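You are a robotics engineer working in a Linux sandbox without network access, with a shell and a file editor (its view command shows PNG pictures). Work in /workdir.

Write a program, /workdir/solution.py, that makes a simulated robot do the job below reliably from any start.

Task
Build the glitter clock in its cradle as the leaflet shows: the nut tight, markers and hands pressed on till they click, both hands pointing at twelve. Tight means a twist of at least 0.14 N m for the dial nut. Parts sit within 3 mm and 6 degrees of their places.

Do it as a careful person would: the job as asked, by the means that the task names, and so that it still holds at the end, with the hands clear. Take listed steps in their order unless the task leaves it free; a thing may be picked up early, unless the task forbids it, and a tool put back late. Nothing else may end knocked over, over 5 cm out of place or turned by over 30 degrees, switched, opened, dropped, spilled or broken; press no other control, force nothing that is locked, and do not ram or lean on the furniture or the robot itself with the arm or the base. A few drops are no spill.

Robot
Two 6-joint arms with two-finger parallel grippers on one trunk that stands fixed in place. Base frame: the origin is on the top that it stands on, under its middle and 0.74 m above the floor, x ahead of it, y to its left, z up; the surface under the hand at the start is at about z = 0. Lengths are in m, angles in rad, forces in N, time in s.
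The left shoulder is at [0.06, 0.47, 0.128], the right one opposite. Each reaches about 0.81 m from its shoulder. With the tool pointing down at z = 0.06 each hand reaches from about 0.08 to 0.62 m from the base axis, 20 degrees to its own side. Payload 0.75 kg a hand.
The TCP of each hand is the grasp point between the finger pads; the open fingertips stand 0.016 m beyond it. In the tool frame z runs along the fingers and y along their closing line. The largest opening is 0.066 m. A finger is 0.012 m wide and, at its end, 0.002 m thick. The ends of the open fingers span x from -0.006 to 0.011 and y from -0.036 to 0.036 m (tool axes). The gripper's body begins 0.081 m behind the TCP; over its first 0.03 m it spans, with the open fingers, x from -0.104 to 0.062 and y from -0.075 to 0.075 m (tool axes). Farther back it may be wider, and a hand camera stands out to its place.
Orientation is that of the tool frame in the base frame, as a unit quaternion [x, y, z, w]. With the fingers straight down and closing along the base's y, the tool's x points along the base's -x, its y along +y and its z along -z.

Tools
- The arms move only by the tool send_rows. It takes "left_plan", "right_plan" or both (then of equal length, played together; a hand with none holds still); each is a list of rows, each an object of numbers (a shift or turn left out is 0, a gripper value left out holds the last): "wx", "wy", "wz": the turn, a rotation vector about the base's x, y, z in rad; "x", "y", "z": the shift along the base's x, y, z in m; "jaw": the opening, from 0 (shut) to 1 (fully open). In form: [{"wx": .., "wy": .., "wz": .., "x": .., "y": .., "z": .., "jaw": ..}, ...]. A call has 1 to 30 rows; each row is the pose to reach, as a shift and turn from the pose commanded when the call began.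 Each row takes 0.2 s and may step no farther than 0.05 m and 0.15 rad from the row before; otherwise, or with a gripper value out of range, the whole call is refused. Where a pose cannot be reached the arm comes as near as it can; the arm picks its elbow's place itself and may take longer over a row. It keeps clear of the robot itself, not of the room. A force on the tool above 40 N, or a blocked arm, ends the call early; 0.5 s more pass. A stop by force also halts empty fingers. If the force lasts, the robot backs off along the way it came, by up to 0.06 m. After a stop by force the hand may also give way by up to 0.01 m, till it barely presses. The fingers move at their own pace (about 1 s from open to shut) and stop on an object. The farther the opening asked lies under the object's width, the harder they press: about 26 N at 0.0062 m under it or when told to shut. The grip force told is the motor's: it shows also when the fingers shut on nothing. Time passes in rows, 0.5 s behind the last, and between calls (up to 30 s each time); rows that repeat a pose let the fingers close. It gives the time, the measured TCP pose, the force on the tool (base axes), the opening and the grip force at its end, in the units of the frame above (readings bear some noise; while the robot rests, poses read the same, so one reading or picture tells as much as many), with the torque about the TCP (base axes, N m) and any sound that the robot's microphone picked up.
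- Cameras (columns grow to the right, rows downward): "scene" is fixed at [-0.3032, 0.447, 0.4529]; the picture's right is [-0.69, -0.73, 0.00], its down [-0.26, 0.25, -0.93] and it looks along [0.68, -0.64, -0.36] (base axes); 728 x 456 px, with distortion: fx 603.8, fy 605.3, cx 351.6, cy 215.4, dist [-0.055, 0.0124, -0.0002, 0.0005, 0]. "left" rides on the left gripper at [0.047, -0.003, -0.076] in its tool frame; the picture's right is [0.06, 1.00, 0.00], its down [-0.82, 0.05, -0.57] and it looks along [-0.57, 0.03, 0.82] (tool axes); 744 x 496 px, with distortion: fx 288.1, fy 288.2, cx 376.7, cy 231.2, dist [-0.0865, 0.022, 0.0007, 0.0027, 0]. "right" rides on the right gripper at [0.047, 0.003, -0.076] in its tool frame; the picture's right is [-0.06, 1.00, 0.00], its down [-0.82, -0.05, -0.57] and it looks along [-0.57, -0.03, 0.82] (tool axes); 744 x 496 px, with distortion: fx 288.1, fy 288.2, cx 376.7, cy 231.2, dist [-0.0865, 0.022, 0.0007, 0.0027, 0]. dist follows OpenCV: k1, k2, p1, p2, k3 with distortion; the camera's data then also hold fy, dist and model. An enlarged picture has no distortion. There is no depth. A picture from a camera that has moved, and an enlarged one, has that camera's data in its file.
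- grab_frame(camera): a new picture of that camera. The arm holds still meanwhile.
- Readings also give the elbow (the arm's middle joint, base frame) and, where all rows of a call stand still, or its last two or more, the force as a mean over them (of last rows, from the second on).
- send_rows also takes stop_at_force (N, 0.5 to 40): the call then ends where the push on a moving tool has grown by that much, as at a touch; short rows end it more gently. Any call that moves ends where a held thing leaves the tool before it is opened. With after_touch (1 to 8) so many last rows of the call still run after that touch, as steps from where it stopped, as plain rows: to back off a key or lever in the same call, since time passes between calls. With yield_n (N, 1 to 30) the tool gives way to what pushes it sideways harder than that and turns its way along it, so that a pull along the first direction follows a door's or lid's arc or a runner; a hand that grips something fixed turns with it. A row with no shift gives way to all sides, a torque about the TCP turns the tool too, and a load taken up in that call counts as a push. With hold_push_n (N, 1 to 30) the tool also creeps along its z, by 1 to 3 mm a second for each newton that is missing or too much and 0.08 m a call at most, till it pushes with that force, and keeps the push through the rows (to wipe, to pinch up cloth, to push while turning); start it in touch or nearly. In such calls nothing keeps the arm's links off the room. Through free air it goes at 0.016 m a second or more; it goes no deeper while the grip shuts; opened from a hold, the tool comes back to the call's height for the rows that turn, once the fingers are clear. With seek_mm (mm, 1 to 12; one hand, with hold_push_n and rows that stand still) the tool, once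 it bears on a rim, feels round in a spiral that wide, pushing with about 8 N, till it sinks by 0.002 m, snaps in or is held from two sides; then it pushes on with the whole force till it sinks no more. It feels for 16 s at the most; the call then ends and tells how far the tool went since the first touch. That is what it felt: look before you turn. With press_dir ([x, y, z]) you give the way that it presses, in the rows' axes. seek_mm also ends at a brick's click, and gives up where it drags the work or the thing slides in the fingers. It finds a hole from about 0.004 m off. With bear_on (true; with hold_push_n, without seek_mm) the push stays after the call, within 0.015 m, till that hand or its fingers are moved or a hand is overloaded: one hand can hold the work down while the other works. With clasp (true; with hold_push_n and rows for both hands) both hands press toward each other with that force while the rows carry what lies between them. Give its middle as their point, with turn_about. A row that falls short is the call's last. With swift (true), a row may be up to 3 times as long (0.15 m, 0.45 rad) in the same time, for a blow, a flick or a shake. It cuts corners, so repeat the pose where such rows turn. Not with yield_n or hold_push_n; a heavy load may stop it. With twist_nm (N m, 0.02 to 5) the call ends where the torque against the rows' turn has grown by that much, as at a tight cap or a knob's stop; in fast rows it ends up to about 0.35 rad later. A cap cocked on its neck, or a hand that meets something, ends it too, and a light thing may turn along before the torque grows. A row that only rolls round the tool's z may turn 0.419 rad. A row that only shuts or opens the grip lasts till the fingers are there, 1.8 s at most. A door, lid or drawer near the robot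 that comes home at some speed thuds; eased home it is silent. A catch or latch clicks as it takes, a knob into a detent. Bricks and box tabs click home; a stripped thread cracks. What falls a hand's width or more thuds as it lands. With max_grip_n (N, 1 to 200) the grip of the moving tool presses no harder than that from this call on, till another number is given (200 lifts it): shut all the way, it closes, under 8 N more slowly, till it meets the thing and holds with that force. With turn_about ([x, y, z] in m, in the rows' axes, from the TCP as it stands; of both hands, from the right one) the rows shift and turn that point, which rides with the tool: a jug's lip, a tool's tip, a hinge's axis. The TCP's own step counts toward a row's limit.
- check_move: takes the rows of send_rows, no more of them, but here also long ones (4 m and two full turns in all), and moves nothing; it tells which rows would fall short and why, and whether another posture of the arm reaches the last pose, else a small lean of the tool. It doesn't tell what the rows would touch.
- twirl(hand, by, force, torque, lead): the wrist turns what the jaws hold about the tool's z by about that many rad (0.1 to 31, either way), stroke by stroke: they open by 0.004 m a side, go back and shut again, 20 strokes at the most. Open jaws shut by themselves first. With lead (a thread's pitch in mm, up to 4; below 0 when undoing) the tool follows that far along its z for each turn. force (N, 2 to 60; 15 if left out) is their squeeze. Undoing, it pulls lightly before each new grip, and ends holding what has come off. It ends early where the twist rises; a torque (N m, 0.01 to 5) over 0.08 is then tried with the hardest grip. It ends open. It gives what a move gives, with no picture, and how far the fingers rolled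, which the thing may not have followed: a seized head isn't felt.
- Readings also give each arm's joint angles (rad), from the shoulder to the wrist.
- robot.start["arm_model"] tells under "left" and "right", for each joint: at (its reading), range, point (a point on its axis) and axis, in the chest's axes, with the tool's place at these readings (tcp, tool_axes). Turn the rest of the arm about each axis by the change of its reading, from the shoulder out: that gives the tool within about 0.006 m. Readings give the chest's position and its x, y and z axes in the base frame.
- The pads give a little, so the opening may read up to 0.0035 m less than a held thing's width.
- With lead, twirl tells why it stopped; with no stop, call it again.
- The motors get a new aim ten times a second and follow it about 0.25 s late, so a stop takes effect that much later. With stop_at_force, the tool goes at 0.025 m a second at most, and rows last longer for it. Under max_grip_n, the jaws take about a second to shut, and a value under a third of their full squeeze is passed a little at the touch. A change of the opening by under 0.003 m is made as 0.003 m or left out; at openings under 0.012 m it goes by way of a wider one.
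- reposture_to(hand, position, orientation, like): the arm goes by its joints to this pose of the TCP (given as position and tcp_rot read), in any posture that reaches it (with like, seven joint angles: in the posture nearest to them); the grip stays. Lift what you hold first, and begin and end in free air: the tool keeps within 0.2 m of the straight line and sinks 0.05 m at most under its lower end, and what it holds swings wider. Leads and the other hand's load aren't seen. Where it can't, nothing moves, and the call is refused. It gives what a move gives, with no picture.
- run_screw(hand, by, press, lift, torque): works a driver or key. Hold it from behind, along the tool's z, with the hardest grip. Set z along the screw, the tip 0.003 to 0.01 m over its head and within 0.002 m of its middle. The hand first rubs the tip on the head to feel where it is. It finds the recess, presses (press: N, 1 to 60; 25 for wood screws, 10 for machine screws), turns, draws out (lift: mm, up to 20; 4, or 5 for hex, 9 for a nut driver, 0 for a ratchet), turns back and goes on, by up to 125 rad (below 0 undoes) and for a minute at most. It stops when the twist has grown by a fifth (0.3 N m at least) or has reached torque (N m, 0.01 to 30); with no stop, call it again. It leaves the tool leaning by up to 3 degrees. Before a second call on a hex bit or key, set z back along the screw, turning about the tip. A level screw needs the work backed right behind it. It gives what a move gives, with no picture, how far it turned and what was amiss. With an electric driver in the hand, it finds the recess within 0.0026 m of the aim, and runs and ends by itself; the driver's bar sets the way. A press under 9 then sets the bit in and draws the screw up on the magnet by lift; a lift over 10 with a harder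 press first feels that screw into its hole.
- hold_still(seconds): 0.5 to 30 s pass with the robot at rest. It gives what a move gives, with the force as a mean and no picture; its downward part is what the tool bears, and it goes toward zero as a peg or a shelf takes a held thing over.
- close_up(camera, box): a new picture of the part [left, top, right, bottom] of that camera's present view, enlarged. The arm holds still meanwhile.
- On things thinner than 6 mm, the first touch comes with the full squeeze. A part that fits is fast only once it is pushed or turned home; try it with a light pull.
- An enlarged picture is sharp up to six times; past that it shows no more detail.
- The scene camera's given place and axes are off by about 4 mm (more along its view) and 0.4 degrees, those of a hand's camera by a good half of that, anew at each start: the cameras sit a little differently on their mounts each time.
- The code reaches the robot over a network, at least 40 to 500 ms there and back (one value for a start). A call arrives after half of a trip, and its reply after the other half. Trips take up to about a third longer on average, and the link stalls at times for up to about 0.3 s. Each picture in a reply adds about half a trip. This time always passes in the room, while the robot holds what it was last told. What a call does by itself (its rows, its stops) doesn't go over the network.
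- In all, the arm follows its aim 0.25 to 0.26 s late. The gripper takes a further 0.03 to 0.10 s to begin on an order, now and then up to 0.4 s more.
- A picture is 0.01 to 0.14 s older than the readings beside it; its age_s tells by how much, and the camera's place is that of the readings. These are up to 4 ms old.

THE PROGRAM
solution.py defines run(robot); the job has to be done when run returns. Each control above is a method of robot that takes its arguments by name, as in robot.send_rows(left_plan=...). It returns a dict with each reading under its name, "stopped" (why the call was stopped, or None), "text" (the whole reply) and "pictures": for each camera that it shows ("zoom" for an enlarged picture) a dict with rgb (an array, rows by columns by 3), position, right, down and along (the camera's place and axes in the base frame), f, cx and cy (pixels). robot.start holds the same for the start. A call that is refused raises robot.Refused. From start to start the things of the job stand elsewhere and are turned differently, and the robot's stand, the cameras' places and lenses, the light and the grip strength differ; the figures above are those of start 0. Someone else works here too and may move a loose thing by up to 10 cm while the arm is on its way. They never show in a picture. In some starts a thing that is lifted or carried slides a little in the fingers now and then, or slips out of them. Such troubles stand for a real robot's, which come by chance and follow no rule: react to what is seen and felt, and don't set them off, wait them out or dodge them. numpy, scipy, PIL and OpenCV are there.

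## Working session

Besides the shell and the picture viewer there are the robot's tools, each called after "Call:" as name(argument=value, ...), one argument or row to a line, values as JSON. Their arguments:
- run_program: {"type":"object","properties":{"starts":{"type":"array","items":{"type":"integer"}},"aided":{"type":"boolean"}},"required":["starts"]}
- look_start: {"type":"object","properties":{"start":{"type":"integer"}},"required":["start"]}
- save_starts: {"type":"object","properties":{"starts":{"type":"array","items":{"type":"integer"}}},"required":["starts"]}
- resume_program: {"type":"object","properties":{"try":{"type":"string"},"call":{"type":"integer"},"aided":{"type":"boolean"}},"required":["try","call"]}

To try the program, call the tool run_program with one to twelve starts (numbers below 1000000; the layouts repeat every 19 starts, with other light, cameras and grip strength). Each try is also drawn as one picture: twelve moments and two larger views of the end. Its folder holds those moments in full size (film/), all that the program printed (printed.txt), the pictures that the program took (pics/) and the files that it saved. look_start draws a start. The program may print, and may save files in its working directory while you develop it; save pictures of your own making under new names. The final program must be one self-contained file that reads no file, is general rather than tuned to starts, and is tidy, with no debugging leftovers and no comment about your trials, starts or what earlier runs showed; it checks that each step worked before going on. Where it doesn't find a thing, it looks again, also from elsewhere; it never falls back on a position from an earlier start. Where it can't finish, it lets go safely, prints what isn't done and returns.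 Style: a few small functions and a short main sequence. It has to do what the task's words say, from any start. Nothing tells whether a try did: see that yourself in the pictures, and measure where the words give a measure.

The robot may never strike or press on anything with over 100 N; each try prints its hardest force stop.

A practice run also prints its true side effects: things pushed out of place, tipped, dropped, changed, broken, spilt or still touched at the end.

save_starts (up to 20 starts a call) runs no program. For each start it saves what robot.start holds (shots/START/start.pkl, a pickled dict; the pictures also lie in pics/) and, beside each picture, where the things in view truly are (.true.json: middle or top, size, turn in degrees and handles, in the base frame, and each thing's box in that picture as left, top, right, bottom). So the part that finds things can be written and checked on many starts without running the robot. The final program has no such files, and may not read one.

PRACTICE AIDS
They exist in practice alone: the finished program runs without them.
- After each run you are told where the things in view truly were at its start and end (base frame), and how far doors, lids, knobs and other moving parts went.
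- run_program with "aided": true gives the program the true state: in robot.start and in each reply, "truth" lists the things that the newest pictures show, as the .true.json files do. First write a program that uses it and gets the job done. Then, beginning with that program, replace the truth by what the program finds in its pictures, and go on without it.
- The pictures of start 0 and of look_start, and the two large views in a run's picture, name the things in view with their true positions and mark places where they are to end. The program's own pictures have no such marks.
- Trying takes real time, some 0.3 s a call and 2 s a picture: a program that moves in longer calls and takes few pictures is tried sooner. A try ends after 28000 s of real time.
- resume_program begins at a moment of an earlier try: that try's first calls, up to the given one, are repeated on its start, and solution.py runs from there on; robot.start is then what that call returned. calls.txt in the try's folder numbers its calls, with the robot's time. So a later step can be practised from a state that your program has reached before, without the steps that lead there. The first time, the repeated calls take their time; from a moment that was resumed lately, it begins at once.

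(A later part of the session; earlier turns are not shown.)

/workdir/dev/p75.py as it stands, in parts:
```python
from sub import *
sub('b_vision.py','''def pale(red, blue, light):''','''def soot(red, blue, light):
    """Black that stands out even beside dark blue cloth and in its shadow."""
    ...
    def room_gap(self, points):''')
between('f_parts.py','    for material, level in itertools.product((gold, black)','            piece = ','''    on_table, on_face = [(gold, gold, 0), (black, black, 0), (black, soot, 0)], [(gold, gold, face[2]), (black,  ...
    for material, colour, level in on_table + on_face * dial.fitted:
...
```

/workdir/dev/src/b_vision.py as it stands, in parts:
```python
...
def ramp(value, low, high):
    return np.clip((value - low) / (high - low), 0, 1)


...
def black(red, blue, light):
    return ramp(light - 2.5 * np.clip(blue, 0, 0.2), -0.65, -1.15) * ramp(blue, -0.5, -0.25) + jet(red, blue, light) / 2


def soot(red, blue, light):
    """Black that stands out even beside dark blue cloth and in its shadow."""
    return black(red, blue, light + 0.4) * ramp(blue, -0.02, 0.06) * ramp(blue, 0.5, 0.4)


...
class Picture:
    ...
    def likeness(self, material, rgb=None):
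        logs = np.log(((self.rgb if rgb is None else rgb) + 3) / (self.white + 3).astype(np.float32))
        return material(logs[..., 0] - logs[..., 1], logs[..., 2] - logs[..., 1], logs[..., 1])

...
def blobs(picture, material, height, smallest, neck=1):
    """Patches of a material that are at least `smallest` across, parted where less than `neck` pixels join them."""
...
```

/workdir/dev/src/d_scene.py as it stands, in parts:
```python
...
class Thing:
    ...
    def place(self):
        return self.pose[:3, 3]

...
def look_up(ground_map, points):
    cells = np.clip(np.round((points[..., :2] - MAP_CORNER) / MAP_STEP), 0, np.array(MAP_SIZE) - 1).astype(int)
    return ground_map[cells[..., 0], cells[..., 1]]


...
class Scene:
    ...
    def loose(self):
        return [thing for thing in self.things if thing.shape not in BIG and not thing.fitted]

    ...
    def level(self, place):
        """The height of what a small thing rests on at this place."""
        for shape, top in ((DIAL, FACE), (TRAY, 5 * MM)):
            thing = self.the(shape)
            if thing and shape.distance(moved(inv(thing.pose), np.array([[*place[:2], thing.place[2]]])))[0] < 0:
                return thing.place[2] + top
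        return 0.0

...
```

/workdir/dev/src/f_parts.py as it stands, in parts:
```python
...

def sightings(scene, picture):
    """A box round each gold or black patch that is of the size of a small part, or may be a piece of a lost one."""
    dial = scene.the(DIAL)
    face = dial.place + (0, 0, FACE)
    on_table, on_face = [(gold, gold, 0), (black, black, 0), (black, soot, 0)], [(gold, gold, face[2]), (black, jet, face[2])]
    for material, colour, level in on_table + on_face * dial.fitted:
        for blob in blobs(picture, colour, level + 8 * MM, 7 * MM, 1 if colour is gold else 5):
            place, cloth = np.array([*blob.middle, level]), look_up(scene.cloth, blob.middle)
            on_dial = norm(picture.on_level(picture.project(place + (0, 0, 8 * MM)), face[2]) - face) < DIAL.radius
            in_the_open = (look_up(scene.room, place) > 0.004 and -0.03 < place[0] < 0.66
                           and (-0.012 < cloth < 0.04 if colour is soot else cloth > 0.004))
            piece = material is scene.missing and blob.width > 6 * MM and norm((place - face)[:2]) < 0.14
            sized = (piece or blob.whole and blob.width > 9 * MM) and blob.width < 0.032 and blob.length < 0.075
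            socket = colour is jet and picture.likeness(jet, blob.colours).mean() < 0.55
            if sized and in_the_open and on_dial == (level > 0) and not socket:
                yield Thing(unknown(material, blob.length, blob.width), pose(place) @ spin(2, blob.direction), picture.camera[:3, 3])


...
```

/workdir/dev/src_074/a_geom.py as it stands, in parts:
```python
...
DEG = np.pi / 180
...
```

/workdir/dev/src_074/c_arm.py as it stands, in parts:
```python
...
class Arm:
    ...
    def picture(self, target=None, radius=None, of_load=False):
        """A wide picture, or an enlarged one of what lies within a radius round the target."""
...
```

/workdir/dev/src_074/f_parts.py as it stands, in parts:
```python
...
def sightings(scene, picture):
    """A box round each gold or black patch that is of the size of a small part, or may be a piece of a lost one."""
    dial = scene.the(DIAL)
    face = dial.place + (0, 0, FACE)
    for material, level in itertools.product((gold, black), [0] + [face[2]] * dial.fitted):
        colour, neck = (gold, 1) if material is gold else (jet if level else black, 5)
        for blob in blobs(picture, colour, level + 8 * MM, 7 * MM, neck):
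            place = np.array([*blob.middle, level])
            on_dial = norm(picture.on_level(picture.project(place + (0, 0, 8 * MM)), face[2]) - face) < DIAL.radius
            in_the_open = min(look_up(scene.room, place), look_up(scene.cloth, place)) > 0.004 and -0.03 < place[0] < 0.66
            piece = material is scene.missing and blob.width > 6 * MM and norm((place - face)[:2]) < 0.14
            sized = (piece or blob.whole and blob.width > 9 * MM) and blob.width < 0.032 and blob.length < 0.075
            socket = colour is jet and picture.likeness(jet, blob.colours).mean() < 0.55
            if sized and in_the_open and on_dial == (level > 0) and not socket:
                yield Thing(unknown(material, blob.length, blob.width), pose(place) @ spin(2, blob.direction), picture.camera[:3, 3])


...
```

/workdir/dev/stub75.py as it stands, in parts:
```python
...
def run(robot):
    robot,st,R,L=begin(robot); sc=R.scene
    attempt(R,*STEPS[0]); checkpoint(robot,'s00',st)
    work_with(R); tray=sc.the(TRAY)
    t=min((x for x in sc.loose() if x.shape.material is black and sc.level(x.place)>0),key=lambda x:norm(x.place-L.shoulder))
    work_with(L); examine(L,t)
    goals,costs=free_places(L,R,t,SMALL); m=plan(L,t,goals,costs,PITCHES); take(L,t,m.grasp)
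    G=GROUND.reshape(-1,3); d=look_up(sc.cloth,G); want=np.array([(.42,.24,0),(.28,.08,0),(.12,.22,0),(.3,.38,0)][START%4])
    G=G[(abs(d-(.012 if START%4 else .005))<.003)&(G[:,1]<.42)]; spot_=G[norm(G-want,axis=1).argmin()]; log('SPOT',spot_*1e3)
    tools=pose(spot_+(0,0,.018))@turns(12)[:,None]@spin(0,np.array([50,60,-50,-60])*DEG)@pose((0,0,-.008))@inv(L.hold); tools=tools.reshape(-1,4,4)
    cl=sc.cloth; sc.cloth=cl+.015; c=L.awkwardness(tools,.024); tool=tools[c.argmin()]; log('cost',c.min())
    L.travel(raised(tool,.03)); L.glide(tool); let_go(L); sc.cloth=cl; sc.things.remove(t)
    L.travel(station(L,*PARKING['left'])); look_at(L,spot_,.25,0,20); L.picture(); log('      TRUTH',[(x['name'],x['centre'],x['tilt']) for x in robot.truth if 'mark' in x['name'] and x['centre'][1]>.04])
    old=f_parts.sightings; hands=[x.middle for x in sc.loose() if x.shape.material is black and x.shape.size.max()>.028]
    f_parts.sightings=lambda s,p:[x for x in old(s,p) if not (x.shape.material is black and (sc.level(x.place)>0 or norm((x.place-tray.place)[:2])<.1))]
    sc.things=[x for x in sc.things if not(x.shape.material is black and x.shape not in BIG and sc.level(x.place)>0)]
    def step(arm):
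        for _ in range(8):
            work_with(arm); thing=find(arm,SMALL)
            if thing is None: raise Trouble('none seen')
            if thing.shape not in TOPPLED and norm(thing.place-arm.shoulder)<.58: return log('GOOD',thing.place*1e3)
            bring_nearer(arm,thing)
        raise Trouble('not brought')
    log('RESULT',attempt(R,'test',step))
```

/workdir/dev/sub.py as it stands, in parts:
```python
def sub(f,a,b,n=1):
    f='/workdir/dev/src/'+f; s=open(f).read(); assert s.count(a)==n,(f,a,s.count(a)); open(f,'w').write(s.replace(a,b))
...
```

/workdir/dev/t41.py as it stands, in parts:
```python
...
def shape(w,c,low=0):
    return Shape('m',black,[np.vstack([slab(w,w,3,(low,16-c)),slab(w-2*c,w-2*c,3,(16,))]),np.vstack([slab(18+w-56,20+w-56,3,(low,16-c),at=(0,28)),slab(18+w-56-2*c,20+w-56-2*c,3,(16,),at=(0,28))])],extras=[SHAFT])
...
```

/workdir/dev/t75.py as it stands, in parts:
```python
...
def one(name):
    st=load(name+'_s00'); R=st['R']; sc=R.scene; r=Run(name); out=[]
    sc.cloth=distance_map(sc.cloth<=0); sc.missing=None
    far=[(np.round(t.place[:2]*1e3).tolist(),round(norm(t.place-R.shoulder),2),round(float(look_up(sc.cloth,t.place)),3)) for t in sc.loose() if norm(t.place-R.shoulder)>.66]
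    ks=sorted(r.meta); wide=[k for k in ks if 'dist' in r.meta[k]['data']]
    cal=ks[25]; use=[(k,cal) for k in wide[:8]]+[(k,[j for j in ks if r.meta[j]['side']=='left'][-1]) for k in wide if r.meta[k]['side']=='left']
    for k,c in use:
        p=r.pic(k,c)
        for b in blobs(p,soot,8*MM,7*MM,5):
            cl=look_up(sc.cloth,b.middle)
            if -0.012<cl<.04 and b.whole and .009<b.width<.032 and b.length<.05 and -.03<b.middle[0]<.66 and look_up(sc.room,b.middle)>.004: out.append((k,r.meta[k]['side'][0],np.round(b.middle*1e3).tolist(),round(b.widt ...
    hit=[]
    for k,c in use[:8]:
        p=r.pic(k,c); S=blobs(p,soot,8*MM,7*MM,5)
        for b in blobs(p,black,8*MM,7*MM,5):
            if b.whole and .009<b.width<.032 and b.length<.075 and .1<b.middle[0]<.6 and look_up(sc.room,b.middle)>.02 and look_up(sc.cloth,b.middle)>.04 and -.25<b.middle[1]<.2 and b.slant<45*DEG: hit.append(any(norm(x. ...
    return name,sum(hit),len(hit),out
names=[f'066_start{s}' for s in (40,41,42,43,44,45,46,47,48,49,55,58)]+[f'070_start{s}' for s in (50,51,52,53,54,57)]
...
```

```bash
cd /workdir/dev; python3 - <<'E'
from sub import *
sub('b_vision.py','black(red, blue, light + 0.4) * ramp(blue, -0.02, 0.06) * ramp(blue, 0.5, 0.4)','black(red, blue, light + 0.5) * ramp(blue, -0.16, -0.06) * ramp(blue, 0.6, 0.45)')
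s=open('t75.py').read()
s=s.replace("and b.length<.05","and b.length<.05 and b.slant<45*DEG")
open('t75.py','w').write(s)
E
python3 t75.py; python3 t89b.py | grep -v "plan\|^\[" | head -16
```

```text
066_start40 20 24 [(6, 'r', [306.0, 98.0], 12, 17, 0.01, 37, -0.07), (8, 'r', [301.0, 100.0], 11, 15, 0.01, 29, -0.09)]
066_start41 27 28 []
066_start42 20 27 [(6, 'r', [336.0, 160.0], 10, 15, 0.015, 42, -0.07), (6, 'r', [295.0, 164.0], 11, 22, 0.01, 43, 0.34), (6, 'r', [271.0, 161.0], 10, 11, 0.015, 43, -0.01), (7, 'r', [344.0, 161.0], 11, 31, 0.011, 40, 0.01), (8, 'r', [336.0, 161.0], 10, 19, 0.015, 38, -0.03)]
066_start43 23 27 [(260, 'l', [464.0, 174.0], 10, 37, -0.005, 26, -0.11)]
066_start44 9 25 []
066_start45 23 27 [(8, 'r', [301.0, 148.0], 15, 45, 0.015, 35, -0.03)]
066_start46 20 26 [(6, 'r', [299.0, 160.0], 12, 25, 0.005, 43, 0.21), (7, 'r', [338.0, 154.0], 10, 16, 0.01, 40, -0.0), (8, 'r', [337.0, 154.0], 10, 20, 0.01, 38, -0.01)]
066_start47 16 25 [(6, 'r', [287.0, 152.0], 9, 12, 0.015, 42, -0.1), (7, 'r', [347.0, 151.0], 11, 32, 0.015, 39, -0.03), (8, 'r', [360.0, 151.0], 12, 31, 0.014, 39, -0.07)]
066_start48 19 23 [(6, 'r', [249.0, 156.0], 9, 11, 0.015, 42, -0.07), (6, 'r', [231.0, 158.0], 11, 17, 0.01, 43, -0.05), (7, 'r', [277.0, 155.0], 9, 28, 0.011, 38, -0.02), (8, 'r', [278.0, 154.0], 9, 31, 0.01, 34, -0.03), (8, 'r', [238.0, 157.0], 12, 36, 0.015, 33, -0.06)]
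066_start49 16 32 [(6, 'r', [321.0, 157.0], 17, 48, 0.005, 42, 0.41), (7, 'r', [405.0, 145.0], 11, 30, 0.01, 40, -0.02), (7, 'r', [352.0, 151.0], 11, 12, 0.01, 39, -0.04)]
066_start55 18 27 []
066_start58 19 28 [(6, 'r', [266.0, 162.0], 11, 25, 0.015, 42, -0.01)]
070_start50 6 25 []
070_start51 23 25 [(6, 'r', [294.0, 152.0], 11, 28, 0.015, 42, 0.01), (6, 'r', [244.0, 155.0], 14, 20, 0.015, 43, 0.02), (6, 'r', [220.0, 159.0], 9, 16, 0.01, 44, 0.23), (8, 'r', [184.0, 156.0], 12, 21, 0.015, 34, -0.08)]
070_start52 17 29 [(8, 'r', [385.0, 147.0], 9, 25, 0.015, 41, 0.0), (8, 'r', [305.0, 151.0], 12, 12, 0.015, 36, -0.08)]
070_start53 23 24 []
070_start54 21 26 [(6, 'r', [245.0, 160.0], 16, 45, 0.005, 44, 0.42), (7, 'r', [296.0, 152.0], 13, 14, 0.015, 38, -0.09), (8, 'r', [296.0, 152.0], 12, 13, 0.015, 35, -0.11)]
070_start57 24 27 [(6, 'r', [341.0, 154.0], 17, 24, 0.015, 42, 0.04), (6, 'r', [283.0, 155.0], 16, 22, 0.015, 42, -0.07), (7, 'r', [285.0, 156.0], 12, 25, 0.015, 38, -0.04), (8, 'r', [286.0, 155.0], 10, 26, 0.015, 35, -0.05)]
984 [397. 268.] 13 14 True 0.015 35 0.23
986 [396. 267.] 11 15 True 0.015 28 0.24
988 [371. 168.] 6 18 True -0.005 13 -0.04
988 [397. 265.] 12 12 True 0.015 9 0.23
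1096 [397. 268.] 11 14 True 0.015 36 0.21
1098 [397. 267.] 11 14 True 0.015 29 0.23
1248 [396. 267.] 11 18 True 0.015 40 0.19
1250 [397. 268.] 12 16 True 0.015 34 0.24
1250 [276. 248.] 9 13 True -0.084922485 19 0.5
1252 [398. 266.] 12 13 True 0.02 17 0.24
0 20.1830733583937
20 21.263969770223948
40 17.77909668722904
60 17.15081978804495
80 16.284296847575803
100 16.422819047344184
```

```bash
cd /workdir/dev; python3 - <<'E'
from sub import *
sub('b_vision.py','black(red, blue, light + 0.5) * ramp(blue, -0.16, -0.06) * ramp(blue, 0.6, 0.45)','black(red, blue, light + 0.55) * ramp(blue, 0.8, 0.6)')
sub('f_parts.py','''            place, cloth = np.array([*blob.middle, level]), look_up(scene.cloth, blob.middle)
''','''            place = np.array([*blob.middle, level])
''')
sub('f_parts.py','''            in_the_open = (look_up(scene.room, place) > 0.004 and -0.03 < place[0] < 0.66
                           and (-0.012 < cloth < 0.04 if colour is soot else cloth > 0.004))
''','''            off_the_cloth = beside_cloth(scene, picture, blob) if colour is soot else look_up(scene.cloth, place) > 0.004
            in_the_open = off_the_cloth and look_up(scene.room, place) > 0.004 and -0.03 < place[0] < 0.66
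''')
sub('f_parts.py','''def sightings(scene, picture):''','''def beside_cloth(scene, picture, blob):
    """Whether a dark patch lies at the cloth's edge, and has the colour neither of the cloth nor of its shadow."""
    hue = np.median(picture.likeness(lambda red, blue, light: blue, blob.colours))
    return -0.012 < look_up(scene.cloth, blob.middle) < 0.04 and -0.03 < hue < 0.3 and blob.slant < 45 * DEG


def sightings(scene, picture):''')
s=open('t75.py').read()
s=s.replace("if -0.012<cl<.04 and b.whole","if beside_cloth(sc,p,b) and b.whole").replace("and b.length<.05 and b.slant<45*DEG","and b.length<.075").replace("    for k,c in use:","    use+=[(k,k) for k in wide[8:] if r.meta[k]['side']=='right' and r.meta[k]['data']['position'][1]>-.25]\n    for k,c in use:").replace("return name,","return name,len(use),")
open('t75.py','w').write(s)
E
python3 t75.py; python3 t89b.py | grep -v "plan\|^\[" | head -22
```

```text
066_start40 119 22 24 []
066_start41 66 27 28 []
066_start42 72 21 27 []
066_start43 68 22 27 []
066_start44 89 20 25 []
066_start45 59 24 27 []
066_start46 76 22 26 []
066_start47 54 20 25 []
066_start48 110 19 23 []
066_start49 77 26 32 []
066_start55 70 23 27 []
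066_start58 85 17 28 []
070_start50 47 9 25 [(70, 'r', [317.0, 55.0], 16, 64, 0.005, 42, 0.0)]
070_start51 47 24 25 []
070_start52 22 21 29 []
070_start53 21 22 24 []
070_start54 31 25 26 []
070_start57 18 22 27 []
984 [396. 267.] 13 18 True 0.015 35 0.2
984 [280. 244.] 14 16 True -0.08 20 0.62
984 [233. 242.] 58 108 True -0.07 13 -0.26
986 [396. 266.] 11 18 True 0.015 28 0.23
986 [273. 246.] 16 18 True -0.07992249 13 0.54
988 [371. 169.] 6 21 True -0.005 13 0.01
988 [397. 265.] 12 13 True 0.015 9 0.24
988 [376. 249.] 11 77 True -0.01 5 -0.18
1096 [395. 267.] 14 16 True 0.015 36 0.19
1096 [281. 243.] 12 14 True -0.08 22 0.59
1096 [235. 241.] 58 108 True -0.07 15 0.01
1098 [395. 267.] 12 16 True 0.015 29 0.19
1098 [275. 246.] 14 16 True -0.07992249 14 0.58
1098 [227. 284.] 31 56 True -0.07 16 -0.86
1248 [395. 266.] 14 22 True 0.015 39 0.06
1248 [285. 244.] 12 16 True -0.08 26 0.57
1248 [236. 243.] 58 109 True -0.074999996 19 -0.25
1250 [396. 266.] 12 19 True 0.015 33 0.23
1250 [277. 248.] 17 18 True -0.084922485 19 0.52
1252 [397. 266.] 12 13 True 0.015 16 0.23
1252 [377. 262.] 7 53 True -0.01 13 -0.18
0 20.1830733583937
```

Call:
run_program(
  starts=[52,53,54,55],
  aided=true,
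)

```text
start 52: the program ran to its end; ended at 258 s after 130 calls; force stops 0; side effects: none; picture: runs/075_start52/film.png
truly, at the start (base frame, m): clock cradle middle [0.405, -0.228, 0.021], turned 170.0 degrees; clock movement middle [0.155, -0.202, 0.024], turned 121.0 degrees; glitter clock dial middle [0.389, -0.436, 0.05], turned -84.0 degrees; dial nut middle [0.44, -0.068, 0.005], turned 3.0 degrees; small hour marker middle [0.084, 0.03, 0.007], turned -158.0 degrees; small hour marker middle [0.308, 0.034, 0.012], turned -90.0 degrees; large hour marker middle [0.308, 0.079, 0.012], turned -90.0 degrees; small hour marker middle [0.353, 0.034, 0.012], turned -90.0 degrees; small hour marker middle [0.203, -0.049, 0.007], turned 22.0 degrees; large hour marker middle [0.28, -0.146, 0.008], turned 138.0 degrees; small hour marker middle [0.281, -0.225, 0.007], turned -55.0 degrees; small hour marker middle [0.308, -0.011, 0.012], turned -90.0 degrees; large hour marker middle [0.449, -0.12, 0.008], turned 88.0 degrees; small hour marker middle [0.436, 0.071, 0.007], turned -154.0 degrees; small hour marker middle [0.353, -0.056, 0.012], turned -90.0 degrees; large hour marker middle [0.263, 0.034, 0.012], turned -90.0 degrees
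truly, at the end (base frame, m): clock cradle middle [0.405, -0.228, 0.021], turned 170.0 degrees; clock movement middle [0.155, -0.202, 0.024], turned 121.0 degrees; glitter clock dial middle [0.389, -0.436, 0.05], turned -84.0 degrees; dial nut middle [0.44, -0.068, 0.005], turned 3.0 degrees; small hour marker middle [0.084, 0.03, 0.007], turned -158.0 degrees; small hour marker middle [0.58, 0.195, 0.007], turned -16.0 degrees; large hour marker middle [0.308, 0.078, 0.012], turned -90.0 degrees; small hour marker middle [0.353, 0.033, 0.012], turned -90.0 degrees; small hour marker middle [0.203, -0.049, 0.007], turned 22.0 degrees; large hour marker middle [0.28, -0.146, 0.008], turned 138.0 degrees; small hour marker middle [0.279, -0.216, 0.008], turned 111.0 degrees; small hour marker middle [0.308, -0.012, 0.012], turned -90.0 degrees; large hour marker middle [0.449, -0.12, 0.008], turned 88.0 degrees; small hour marker middle [0.436, 0.071, 0.007], turned -154.0 degrees; small hour marker middle [0.353, -0.057, 0.012], turned -90.0 degrees; large hour marker middle [0.263, 0.033, 0.012], turned -90.0 degrees

start 53: the program ran to its end; ended at 411 s after 209 calls; force stops 0; side effects: none; picture: runs/075_start53/film.png
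truly, at the start (base frame, m): clock cradle middle [0.364, -0.244, 0.021], turned -17.0 degrees; clock movement middle [0.216, -0.194, 0.024], turned -63.0 degrees; glitter clock dial middle [0.329, -0.451, 0.05], turned -108.0 degrees; dial nut middle [0.488, -0.137, 0.005], turned 138.0 degrees; small hour marker middle [0.095, 0.109, 0.007], turned -140.0 degrees; small hour marker middle [0.327, 0.024, 0.015], turned -89.0 degrees; large hour marker middle [0.308, 0.079, 0.012], turned -90.0 degrees; small hour marker middle [0.391, 0.043, 0.007], turned 84.0 degrees; large hour marker middle [0.308, -0.056, 0.012], turned -90.0 degrees; small hour marker middle [0.209, -0.052, 0.007], turned -55.0 degrees; small hour marker middle [0.308, -0.011, 0.012], turned -90.0 degrees; large hour marker middle [0.428, -0.094, 0.008], turned -180.0 degrees; small hour marker middle [0.353, 0.079, 0.012], turned -90.0 degrees; small hour marker middle [0.363, -0.086, 0.007], turned 43.0 degrees; large hour marker middle [0.11, -0.005, 0.008], turned 117.0 degrees; hour hand middle [0.481, -0.054, 0.004], turned 134.0 degrees
truly, at the end (base frame, m): clock cradle middle [0.364, -0.244, 0.021], turned -17.0 degrees; clock movement middle [0.216, -0.194, 0.024], turned -63.0 degrees; glitter clock dial middle [0.329, -0.451, 0.05], turned -108.0 degrees; dial nut middle [0.488, -0.137, 0.005], turned 138.0 degrees; small hour marker middle [0.095, 0.109, 0.007], turned -140.0 degrees; small hour marker middle [0.327, 0.024, 0.015], turned -89.0 degrees; large hour marker middle [0.308, 0.079, 0.012], turned -90.0 degrees; small hour marker middle [0.391, 0.043, 0.007], turned 84.0 degrees; small hour marker middle [0.173, -0.088, 0.008], turned -50.0 degrees; large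 hour marker middle [0.308, -0.056, 0.012], turned -90.0 degrees; small hour marker middle [0.209, -0.052, 0.007], turned -55.0 degrees; small hour marker middle [0.308, -0.011, 0.012], turned -90.0 degrees; large hour marker middle [0.428, -0.094, 0.008], turned -180.0 degrees; small hour marker middle [0.286, 0.143, 0.008], turned 68.0 degrees; small hour marker middle [0.363, -0.086, 0.007], turned 43.0 degrees; large hour marker middle [0.11, -0.005, 0.008], turned 117.0 degrees

start 54: the program ran to its end; ended at 249 s after 132 calls; force stops 0; side effects: none; picture: runs/075_start54/film.png
truly, at the start (base frame, m): clock cradle middle [0.325, -0.262, 0.021], turned -55.0 degrees; clock movement middle [0.175, -0.306, 0.024], turned -94.0 degrees; glitter clock dial middle [0.266, -0.469, 0.05], turned -107.0 degrees; dial nut middle [0.365, -0.014, 0.005], turned -66.0 degrees; small hour marker middle [0.213, 0.079, 0.012], turned -90.0 degrees; small hour marker middle [0.283, 0.04, 0.015], turned 113.0 degrees; large hour marker middle [0.258, 0.079, 0.012], turned -90.0 degrees; small hour marker middle [0.448, 0.062, 0.007], turned -133.0 degrees; small hour marker middle [0.319, -0.122, 0.007], turned -125.0 degrees; large hour marker middle [0.14, -0.217, 0.008], turned -11.0 degrees; small hour marker middle [0.166, -0.182, 0.007], turned 165.0 degrees; small hour marker middle [0.258, -0.011, 0.012], turned -90.0 degrees; large hour marker middle [0.303, -0.011, 0.012], turned -90.0 degrees; small hour marker middle [0.303, 0.079, 0.012], turned -90.0 degrees; small hour marker middle [0.303, -0.056, 0.012], turned -90.0 degrees; large hour marker middle [0.116, 0.047, 0.008], turned 117.0 degrees
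truly, at the end (base frame, m): clock cradle middle [0.325, -0.262, 0.021], turned -55.0 degrees; clock movement middle [0.175, -0.306, 0.024], turned -94.0 degrees; glitter clock dial middle [0.266, -0.469, 0.05], turned -107.0 degrees; dial nut middle [0.365, -0.014, 0.005], turned -66.0 degrees; small hour marker middle [0.186, 0.223, 0.007], turned -58.0 degrees; small hour marker middle [0.283, 0.041, 0.015], turned 112.0 degrees; large hour marker middle [0.258, 0.08, 0.012], turned -90.0 degrees; small hour marker middle [0.448, 0.062, 0.007], turned -133.0 degrees; small hour marker middle [0.319, -0.122, 0.007], turned -125.0 degrees; large hour marker middle [0.14, -0.217, 0.008], turned -11.0 degrees; small hour marker middle [0.179, -0.117, 0.008], turned -170.0 degrees; small hour marker middle [0.258, -0.01, 0.012], turned -90.0 degrees; large hour marker middle [0.303, -0.011, 0.012], turned -90.0 degrees; small hour marker middle [0.303, 0.079, 0.012], turned -90.0 degrees; small hour marker middle [0.302, -0.056, 0.012], turned -90.0 degrees; large hour marker middle [0.116, 0.047, 0.008], turned 117.0 degrees

start 55: the program ran to its end; ended at 258 s after 131 calls; force stops 0; side effects: none; picture: runs/075_start55/film.png
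truly, at the start (base frame, m): clock cradle middle [0.363, -0.255, 0.021], turned 81.0 degrees; clock movement middle [0.197, -0.252, 0.024], turned 146.0 degrees; glitter clock dial middle [0.386, -0.477, 0.05], turned -117.0 degrees; dial nut middle [0.475, -0.161, 0.005], turned -117.0 degrees; small hour marker middle [0.173, -0.012, 0.007], turned -72.0 degrees; small hour marker middle [0.308, 0.034, 0.012], turned -90.0 degrees; large hour marker middle [0.308, 0.079, 0.012], turned -90.0 degrees; small hour marker middle [0.353, 0.034, 0.012], turned -90.0 degrees; small hour marker middle [0.186, -0.068, 0.007], turned 7.0 degrees; large hour marker middle [0.229, -0.151, 0.008], turned -138.0 degrees; small hour marker middle [0.15, -0.091, 0.007], turned -77.0 degrees; small hour marker middle [0.308, -0.011, 0.012], turned -90.0 degrees; large hour marker middle [0.465, -0.113, 0.008], turned -33.0 degrees; small hour marker middle [0.485, 0.053, 0.007], turned -37.0 degrees; small hour marker middle [0.364, -0.148, 0.007], turned -111.0 degrees; large hour marker middle [0.263, 0.034, 0.012], turned -90.0 degrees
truly, at the end (base frame, m): clock cradle middle [0.363, -0.255, 0.021], turned 81.0 degrees; clock movement middle [0.197, -0.252, 0.024], turned 146.0 degrees; glitter clock dial middle [0.386, -0.477, 0.05], turned -117.0 degrees; dial nut middle [0.475, -0.161, 0.005], turned -117.0 degrees; small hour marker middle [0.173, -0.012, 0.007], turned -72.0 degrees; small hour marker middle [0.292, 0.375, 0.007], turned 147.0 degrees; large hour marker middle [0.308, 0.079, 0.012], turned -90.0 degrees; small hour marker middle [0.353, 0.034, 0.012], turned -90.0 degrees; small hour marker middle [0.186, -0.068, 0.007], turned 7.0 degrees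; large hour marker middle [0.229, -0.151, 0.008], turned -138.0 degrees; small hour marker middle [0.128, -0.057, 0.008], turned 11.0 degrees; small hour marker middle [0.308, -0.011, 0.012], turned -90.0 degrees; large hour marker middle [0.465, -0.113, 0.008], turned -33.0 degrees; small hour marker middle [0.485, 0.053, 0.007], turned -37.0 degrees; small hour marker middle [0.364, -0.148, 0.007], turned -111.0 degrees; large hour marker middle [0.263, 0.034, 0.012], turned -90.0 degrees
```

```bash
cd /workdir/dev; python3 - <<'E'
s=open('stub75.py').read()
i=s.index("    old=f_parts.sightings"); j=s.index("    def step(arm)")
s=s[:i]+'''    old=f_parts.sightings; others=[x for x in sc.loose() if x.shape.material is black]
    for x in others: x.fitted=True
    f_parts.sightings=lambda s,p:[x for x in old(s,p) if not (x.shape.material is black and (sc.level(x.place)>0 or min(norm((x.middle-o.middle)[:2]) for o in others)<.03))]
'''+s[j:]
open('stub75.py','w').write(s)
E
cp stub75.py /workdir/solution.py
```

```text
(no output)
```

Call:
run_program(
  starts=[52,53,54,55],
  aided=true,
)

```text
start 52: the program ran to its end; ended at 333 s after 168 calls; force stops 0; side effects: none; picture: runs/076_start52/film.png
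truly, at the start (base frame, m): clock cradle middle [0.405, -0.228, 0.021], turned 170.0 degrees; clock movement middle [0.155, -0.202, 0.024], turned 121.0 degrees; glitter clock dial middle [0.389, -0.436, 0.05], turned -84.0 degrees; dial nut middle [0.44, -0.068, 0.005], turned 3.0 degrees; small hour marker middle [0.084, 0.03, 0.007], turned -158.0 degrees; small hour marker middle [0.308, 0.034, 0.012], turned -90.0 degrees; large hour marker middle [0.308, 0.079, 0.012], turned -90.0 degrees; small hour marker middle [0.353, 0.034, 0.012], turned -90.0 degrees; small hour marker middle [0.203, -0.049, 0.007], turned 22.0 degrees; large hour marker middle [0.28, -0.146, 0.008], turned 138.0 degrees; small hour marker middle [0.281, -0.225, 0.007], turned -55.0 degrees; small hour marker middle [0.308, -0.011, 0.012], turned -90.0 degrees; large hour marker middle [0.449, -0.12, 0.008], turned 88.0 degrees; small hour marker middle [0.436, 0.071, 0.007], turned -154.0 degrees; small hour marker middle [0.353, -0.056, 0.012], turned -90.0 degrees; large hour marker middle [0.263, 0.034, 0.012], turned -90.0 degrees
truly, at the end (base frame, m): clock cradle middle [0.405, -0.228, 0.021], turned 170.0 degrees; clock movement middle [0.157, -0.147, 0.024], turned 126.0 degrees; glitter clock dial middle [0.389, -0.436, 0.05], turned -84.0 degrees; dial nut middle [0.44, -0.068, 0.005], turned 3.0 degrees; small hour marker middle [0.084, 0.03, 0.007], turned -158.0 degrees; small hour marker middle [0.14, -0.039, 0.008], turned 161.0 degrees; large hour marker middle [0.308, 0.078, 0.012], turned -90.0 degrees; small hour marker middle [0.353, 0.033, 0.012], turned -90.0 degrees; small hour marker middle [0.203, -0.049, 0.007], turned 22.0 degrees; large hour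 marker middle [0.28, -0.146, 0.008], turned 138.0 degrees; small hour marker middle [0.281, -0.225, 0.007], turned -55.0 degrees; small hour marker middle [0.308, -0.012, 0.012], turned -90.0 degrees; large hour marker middle [0.449, -0.12, 0.008], turned 88.0 degrees; small hour marker middle [0.436, 0.071, 0.007], turned -154.0 degrees; small hour marker middle [0.353, -0.057, 0.012], turned -90.0 degrees; large hour marker middle [0.263, 0.033, 0.012], turned -90.0 degrees
Trouble with test: none seen

start 53: the program ran to its end; ended at 299 s after 158 calls; force stops 0; side effects: none; picture: runs/076_start53/film.png
truly, at the start (base frame, m): clock cradle middle [0.364, -0.244, 0.021], turned -17.0 degrees; clock movement middle [0.216, -0.194, 0.024], turned -63.0 degrees; glitter clock dial middle [0.329, -0.451, 0.05], turned -108.0 degrees; dial nut middle [0.488, -0.137, 0.005], turned 138.0 degrees; small hour marker middle [0.095, 0.109, 0.007], turned -140.0 degrees; small hour marker middle [0.327, 0.024, 0.015], turned -89.0 degrees; large hour marker middle [0.308, 0.079, 0.012], turned -90.0 degrees; small hour marker middle [0.391, 0.043, 0.007], turned 84.0 degrees; large hour marker middle [0.308, -0.056, 0.012], turned -90.0 degrees; small hour marker middle [0.209, -0.052, 0.007], turned -55.0 degrees; small hour marker middle [0.308, -0.011, 0.012], turned -90.0 degrees; large hour marker middle [0.428, -0.094, 0.008], turned -180.0 degrees; small hour marker middle [0.353, 0.079, 0.012], turned -90.0 degrees; small hour marker middle [0.363, -0.086, 0.007], turned 43.0 degrees; large hour marker middle [0.11, -0.005, 0.008], turned 117.0 degrees; hour hand middle [0.481, -0.054, 0.004], turned 134.0 degrees
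truly, at the end (base frame, m): clock cradle middle [0.364, -0.244, 0.021], turned -17.0 degrees; clock movement middle [0.216, -0.194, 0.024], turned -63.0 degrees; glitter clock dial middle [0.329, -0.451, 0.05], turned -108.0 degrees; dial nut middle [0.488, -0.137, 0.005], turned 138.0 degrees; small hour marker middle [0.095, 0.109, 0.007], turned -140.0 degrees; small hour marker middle [0.354, 0.079, 0.012], turned -138.0 degrees; large hour marker middle [0.308, 0.079, 0.012], turned -90.0 degrees; small hour marker middle [0.391, 0.043, 0.007], turned 84.0 degrees; small hour marker middle [0.112, -0.122, 0.007], turned 57.0 degrees; large hour marker middle [0.308, -0.056, 0.012], turned -90.0 degrees; small hour marker middle [0.209, -0.052, 0.007], turned -55.0 degrees; small hour marker middle [0.308, -0.011, 0.012], turned -90.0 degrees; large hour marker middle [0.428, -0.094, 0.008], turned -180.0 degrees; small hour marker middle [0.154, -0.091, 0.008], turned -31.0 degrees; small hour marker middle [0.363, -0.086, 0.007], turned 43.0 degrees; large hour marker middle [0.11, -0.005, 0.008], turned 117.0 degrees
Trouble with test: none seen

start 54: the program ran to its end; ended at 302 s after 166 calls; force stops 0; side effects: none; picture: runs/076_start54/film.png
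truly, at the start (base frame, m): clock cradle middle [0.325, -0.262, 0.021], turned -55.0 degrees; clock movement middle [0.175, -0.306, 0.024], turned -94.0 degrees; glitter clock dial middle [0.266, -0.469, 0.05], turned -107.0 degrees; dial nut middle [0.365, -0.014, 0.005], turned -66.0 degrees; small hour marker middle [0.213, 0.079, 0.012], turned -90.0 degrees; small hour marker middle [0.283, 0.04, 0.015], turned 113.0 degrees; large hour marker middle [0.258, 0.079, 0.012], turned -90.0 degrees; small hour marker middle [0.448, 0.062, 0.007], turned -133.0 degrees; small hour marker middle [0.319, -0.122, 0.007], turned -125.0 degrees; large hour marker middle [0.14, -0.217, 0.008], turned -11.0 degrees; small hour marker middle [0.166, -0.182, 0.007], turned 165.0 degrees; small hour marker middle [0.258, -0.011, 0.012], turned -90.0 degrees; large hour marker middle [0.303, -0.011, 0.012], turned -90.0 degrees; small hour marker middle [0.303, 0.079, 0.012], turned -90.0 degrees; small hour marker middle [0.303, -0.056, 0.012], turned -90.0 degrees; large hour marker middle [0.116, 0.047, 0.008], turned 117.0 degrees
truly, at the end (base frame, m): clock cradle middle [0.325, -0.262, 0.021], turned -55.0 degrees; clock movement middle [0.175, -0.306, 0.024], turned -94.0 degrees; glitter clock dial middle [0.266, -0.469, 0.05], turned -107.0 degrees; dial nut middle [0.365, -0.014, 0.005], turned -66.0 degrees; small hour marker middle [0.161, 0.006, 0.008], turned -13.0 degrees; small hour marker middle [0.283, 0.04, 0.015], turned 113.0 degrees; large hour marker middle [0.258, 0.079, 0.012], turned -90.0 degrees; small hour marker middle [0.448, 0.062, 0.007], turned -133.0 degrees; small hour marker middle [0.319, -0.122, 0.007], turned -125.0 degrees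; large hour marker middle [0.14, -0.217, 0.008], turned -11.0 degrees; small hour marker middle [0.166, -0.182, 0.007], turned 165.0 degrees; small hour marker middle [0.258, -0.011, 0.012], turned -90.0 degrees; large hour marker middle [0.303, -0.011, 0.012], turned -90.0 degrees; small hour marker middle [0.303, 0.079, 0.012], turned -90.0 degrees; small hour marker middle [0.303, -0.056, 0.012], turned -90.0 degrees; large hour marker middle [0.116, 0.047, 0.008], turned 117.0 degrees
Trouble with test: none seen

start 55: the program ran to its end; ended at 372 s after 191 calls; force stops 0; side effects: none; picture: runs/076_start55/film.png
truly, at the start (base frame, m): clock cradle middle [0.363, -0.255, 0.021], turned 81.0 degrees; clock movement middle [0.197, -0.252, 0.024], turned 146.0 degrees; glitter clock dial middle [0.386, -0.477, 0.05], turned -117.0 degrees; dial nut middle [0.475, -0.161, 0.005], turned -117.0 degrees; small hour marker middle [0.173, -0.012, 0.007], turned -72.0 degrees; small hour marker middle [0.308, 0.034, 0.012], turned -90.0 degrees; large hour marker middle [0.308, 0.079, 0.012], turned -90.0 degrees; small hour marker middle [0.353, 0.034, 0.012], turned -90.0 degrees; small hour marker middle [0.186, -0.068, 0.007], turned 7.0 degrees; large hour marker middle [0.229, -0.151, 0.008], turned -138.0 degrees; small hour marker middle [0.15, -0.091, 0.007], turned -77.0 degrees; small hour marker middle [0.308, -0.011, 0.012], turned -90.0 degrees; large hour marker middle [0.465, -0.113, 0.008], turned -33.0 degrees; small hour marker middle [0.485, 0.053, 0.007], turned -37.0 degrees; small hour marker middle [0.364, -0.148, 0.007], turned -111.0 degrees; large hour marker middle [0.263, 0.034, 0.012], turned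 -90.0 degrees
truly, at the end (base frame, m): clock cradle middle [0.363, -0.255, 0.021], turned 81.0 degrees; clock movement middle [0.197, -0.252, 0.024], turned 146.0 degrees; glitter clock dial middle [0.386, -0.477, 0.05], turned -117.0 degrees; dial nut middle [0.475, -0.161, 0.005], turned -117.0 degrees; small hour marker middle [0.173, -0.012, 0.007], turned -72.0 degrees; small hour marker middle [0.125, -0.048, 0.008], turned 150.0 degrees; large hour marker middle [0.308, 0.079, 0.012], turned -90.0 degrees; small hour marker middle [0.353, 0.034, 0.012], turned -90.0 degrees; small hour marker middle [0.22, -0.023, 0.007], turned -17.0 degrees; large hour marker middle [0.229, -0.151, 0.008], turned -138.0 degrees; small hour marker middle [0.15, -0.091, 0.007], turned -77.0 degrees; small hour marker middle [0.308, -0.011, 0.012], turned -90.0 degrees; large hour marker middle [0.465, -0.113, 0.008], turned -33.0 degrees; small hour marker middle [0.485, 0.053, 0.007], turned -37.0 degrees; small hour marker middle [0.364, -0.148, 0.007], turned -111.0 degrees; large hour marker middle [0.263, 0.034, 0.012], turned -90.0 degrees
Trouble with test: none seen
Trouble with test: none seen
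```

```bash
cd /workdir/dev; for s in 52 53 54 55; do echo "== $s"; sed -n '/SPOT/,$p' /workdir/runs/076_start$s/printed.txt | cut -c1-230 | grep -v "hold\|lower\|down\|  pic" | head -60; done
```

```text
== 52
== 53
== 54
== 55
```

```bash
cd /workdir/dev; ls /workdir/runs/076_start52; for s in 52 53 54 55; do echo "== $s"; sed -n '/SPOT/,$p' /workdir/runs/076_start$s/log.txt | cut -c1-200 | grep -v "hold\|lower\|down\|  pic\|plan" | head -45; done
```

```text
calls.txt
film
film.png
log.txt
meta.pkl
pics
printed.txt
solution.py
== 52
SPOT [490.0 240.0   0.0]
cost inf
      TRUTH [('small hour marker', [0.497, 0.261, 0.007], 90), ('large hour marker', [0.308, 0.078, 0.012], 0), ('small hour marker', [0.436, 0.071, 0.007], 90)]
STEP test 0 t 188.1 call 96
TROUBLE test none seen
STEP test 1 t 212.4 call 113
   recognise [('small marker', 0.22), ('hour hand', 0.14), ('lying small marker', 0.85), ('lying small marker', 0.8)]
   recognise [('small marker', 0.23), ('hour hand', 0.11), ('lying small marker', 0.89), ('lying small marker', 0.8)]
  examined lying small marker [502.5 253.9   7.5] -42 0.89
   recognise [('small marker', 0.22), ('hour hand', 0.14), ('lying small marker', 0.84), ('lying small marker', 0.78)]
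   recognise [('small marker', 0.23), ('hour hand', 0.1), ('lying small marker', 0.89), ('lying small marker', 0.79)]
  examined lying small marker [502.7 253.8   7.6] -42 0.89
   recognise [('small marker', 0.23), ('hour hand', 0.13), ('lying small marker', 0.84), ('lying small marker', 0.8)]
   recognise [('small marker', 0.25), ('hour hand', 0.11), ('lying small marker', 0.89), ('lying small marker', 0.79)]
  examined lying small marker [502.4 254.1   7.6] -44 0.89
   hover [  0.1   0.1  -0.0  -0.3   0.7  31.2] 0.88
   gripped 0.0112 [  0.4  -0.4   1.7  -4.7  -5.6   1.8]
  CRAMPED 1.3 [44, 23, 3, 1, 1, 2]
  MOVED movement [160.9 -203.6   0.0] [162.1 -147.7  -0.9] 0.7200815373458831 163.45850897751546
   recognise [('small marker', 0.71), ('hour hand', 0.2), ('lying small marker', 0.42), ('lying small marker', 0.4), ('hour hand', 0.16), ('overturned hour hand', 0.14), ('edgewise (-1) hour hand', 0.
  examined small marker [141.3 -41.5   8.2] 163 0.71
GOOD [141.3 -41.5   0.3]
RESULT True
== 53
SPOT [280.0 170.0   0.0]
cost 0.7131085909493063
      TRUTH [('small hour marker', [0.095, 0.109, 0.007], 90), ('large hour marker', [0.308, 0.079, 0.012], 0), ('small hour marker', [0.391, 0.043, 0.007], 90), ('small hour marker', [0.252, 0.119, 0
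STEP test 0 t 174.8 call 95
TROUBLE test none seen
STEP test 1 t 197.4 call 112
   recognise [('small marker', 0.3), ('hour hand', 0.17), ('lying small marker', 0.61), ('lying small marker', 0.53), ('hour hand', 0.14), ('overturned hour hand', 0.12), ('edgewise (-1) hour hand', 0
   recognise [('small marker', 0.3), ('hour hand', 0.21), ('lying small marker', 0.61), ('lying small marker', 0.53), ('hour hand', 0.17), ('overturned hour hand', 0.16), ('edgewise (-1) hour hand', 0
  examined lying small marker [234.5 129.2   7.5] -47 0.61
   recognise [('small marker', 0.31), ('hour hand', 0.13), ('lying small marker', 0.86), ('lying small marker', 0.8)]
   recognise [('small marker', 0.27), ('hour hand', 0.16), ('lying small marker', 0.85), ('lying small marker', 0.77), ('hour hand', 0.15), ('overturned hour hand', 0.11), ('edgewise (-1) hour hand', 
  examined lying small marker [238.6 131.0   7.0] -49 0.85
   hover [  0.1   0.4  -0.1   0.6  -0.8  -2.6] 0.87
   gripped 0.0116 [  0.7   0.2  -0.1  -5.0  -3.0  -3.1]
   recognise [('small marker', 0.71), ('hour hand', 0.15), ('lying small marker', 0.43), ('lying small marker', 0.42)]
  examined small marker [142.7 -83.2   8.7] -132 0.71
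GOOD [142.7 -83.2   0.8]
RESULT True
== 54
SPOT [200.0 220.0   0.0]
cost 1.025004979394542
      TRUTH [('small hour marker', [0.189, 0.224, 0.007], 90), ('large hour marker', [0.258, 0.079, 0.012], 0), ('small hour marker', [0.448, 0.062, 0.007], 90), ('small hour marker', [0.303, 0.079, 0
STEP test 0 t 191.0 call 104
TROUBLE test none seen
  MOVED movement [167.9 -308.9   0.0] [327.1 -245.7  -2.4] 0.4821301650939105 106.55076648575422
  MOVED movement [327.1 -245.7   0.0] [168.2 -308.7   1.7] 0.6743164092110017 159.13867257379638
STEP test 1 t 214.4 call 121
   recognise [('small marker', 0.31), ('hour hand', 0.16), ('lying small marker', 0.47), ('lying small marker', 0.33), ('hour hand', 0.14), ('overturned hour hand', 0.09), ('edgewise (-1) hour hand', 
   recognise [('small marker', 0.3), ('hour hand', 0.14), ('lying small marker', 0.63), ('lying small marker', 0.65)]
  examined lying small marker [194.3 225.2   7.4] 122 0.65
   recognise [('small marker', 0.27), ('hour hand', 0.12), ('lying small marker', 0.81), ('lying small marker', 0.76)]
   recognise [('small marker', 0.25), ('hour hand', 0.1), ('lying small marker', 0.81), ('lying small marker', 0.73)]
  examined lying small marker [194.3 221.5   7.1] 123 0.81
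   hover [ -0.3  -0.2  -0.2   0.1  -0.1   1.4] 0.74
   gripped 0.0113 [  0.5  -0.8  -0.6  -3.2  -1.8   5.0]
  CRAMPED 10.4 [87, 66, 44, 10, 34, 67]
   recognise [('small marker', 0.64), ('hour hand', 0.13), ('lying small marker', 0.39), ('lying small marker', 0.39)]
  examined small marker [161.8   4.0   8.9] 163 0.64
GOOD [161.9   4.0   1.0]
RESULT True
== 55
SPOT [300.0 365.0   0.0]
cost 0.5027828975763572
      TRUTH [('small hour marker', [0.293, 0.375, 0.007], 90), ('large hour marker', [0.308, 0.079, 0.012], 0), ('small hour marker', [0.485, 0.053, 0.007], 90)]
STEP test 0 t 178.1 call 94
TROUBLE test none seen
STEP test 1 t 201.4 call 111
TROUBLE test none seen
STEP test 2 t 250.4 call 136
   recognise [('small marker', 0.23), ('hour hand', 0.11), ('lying small marker', 0.87), ('lying small marker', 0.81)]
   recognise [('small marker', 0.24), ('hour hand', 0.1), ('lying small marker', 0.9), ('lying small marker', 0.81)]
  examined lying small marker [300.0 367.6   7.1] -31 0.9
   recognise [('small marker', 0.23), ('hour hand', 0.12), ('lying small marker', 0.84), ('lying small marker', 0.8)]
   recognise [('small marker', 0.23), ('hour hand', 0.11), ('lying small marker', 0.88), ('lying small marker', 0.82)]
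  examined lying small marker [299.9 367.6   7.4] -31 0.88
   recognise [('small marker', 0.22), ('hour hand', 0.1), ('lying small marker', 0.87), ('lying small marker', 0.82)]
   recognise [('small marker', 0.24), ('hour hand', 0.12), ('lying small marker', 0.91), ('lying small marker', 0.82)]
  examined lying small marker [300.1 367.5   7.1] -32 0.91
   hover [ -0.3  -0.0  -0.0  -0.5   0.5  21.8] 0.95
   gripped 0.0116 [  1.4  -0.3   0.7  -3.6  -4.0   3.4]
  CRAMPED 9.7 [49, 32, 16, 10, 10, 10]
   recognise [('small marker', 0.69), ('hour hand', 0.18), ('lying small marker', 0.37), ('lying small marker', 0.35), ('hour hand', 0.13), ('overturned hour hand', 0.12), ('edgewise (-1) hour hand', 
  examined small marker [137.3 -51.4   8.2] -130 0.69
GOOD [137.3 -51.4   0.3]
RESULT True
```

```bash
cd /workdir/dev; python3 - <<'E'
s=open('t75.py').read()
s=s.replace("for b in blobs(p,soot,8*MM,7*MM,5):\n            cl","for b in blobs(p,gold,8*MM,7*MM,1):\n            cl").replace("if beside_cloth(sc,p,b) and b.whole","if -.02<cl<=.004 and b.whole").replace(",round(float(np.median(p.likeness(lambda r,b,l:b,b.colours))),2)","")
open('t75g.py','w').write(s)
E
python3 t75g.py | cut -c1-400
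```

```text
066_start40 119 22 24 []
066_start41 66 27 28 []
066_start42 72 21 27 []
066_start43 68 22 27 []
066_start44 89 20 25 []
066_start45 59 24 27 []
066_start46 76 22 26 []
066_start47 54 20 25 []
066_start48 110 19 23 []
066_start49 77 26 32 []
066_start55 70 23 27 []
066_start58 85 17 28 []
070_start50 47 9 25 []
070_start51 47 24 25 []
070_start52 22 21 29 []
070_start53 21 22 24 []
070_start54 31 25 26 []
070_start57 18 22 27 []
```

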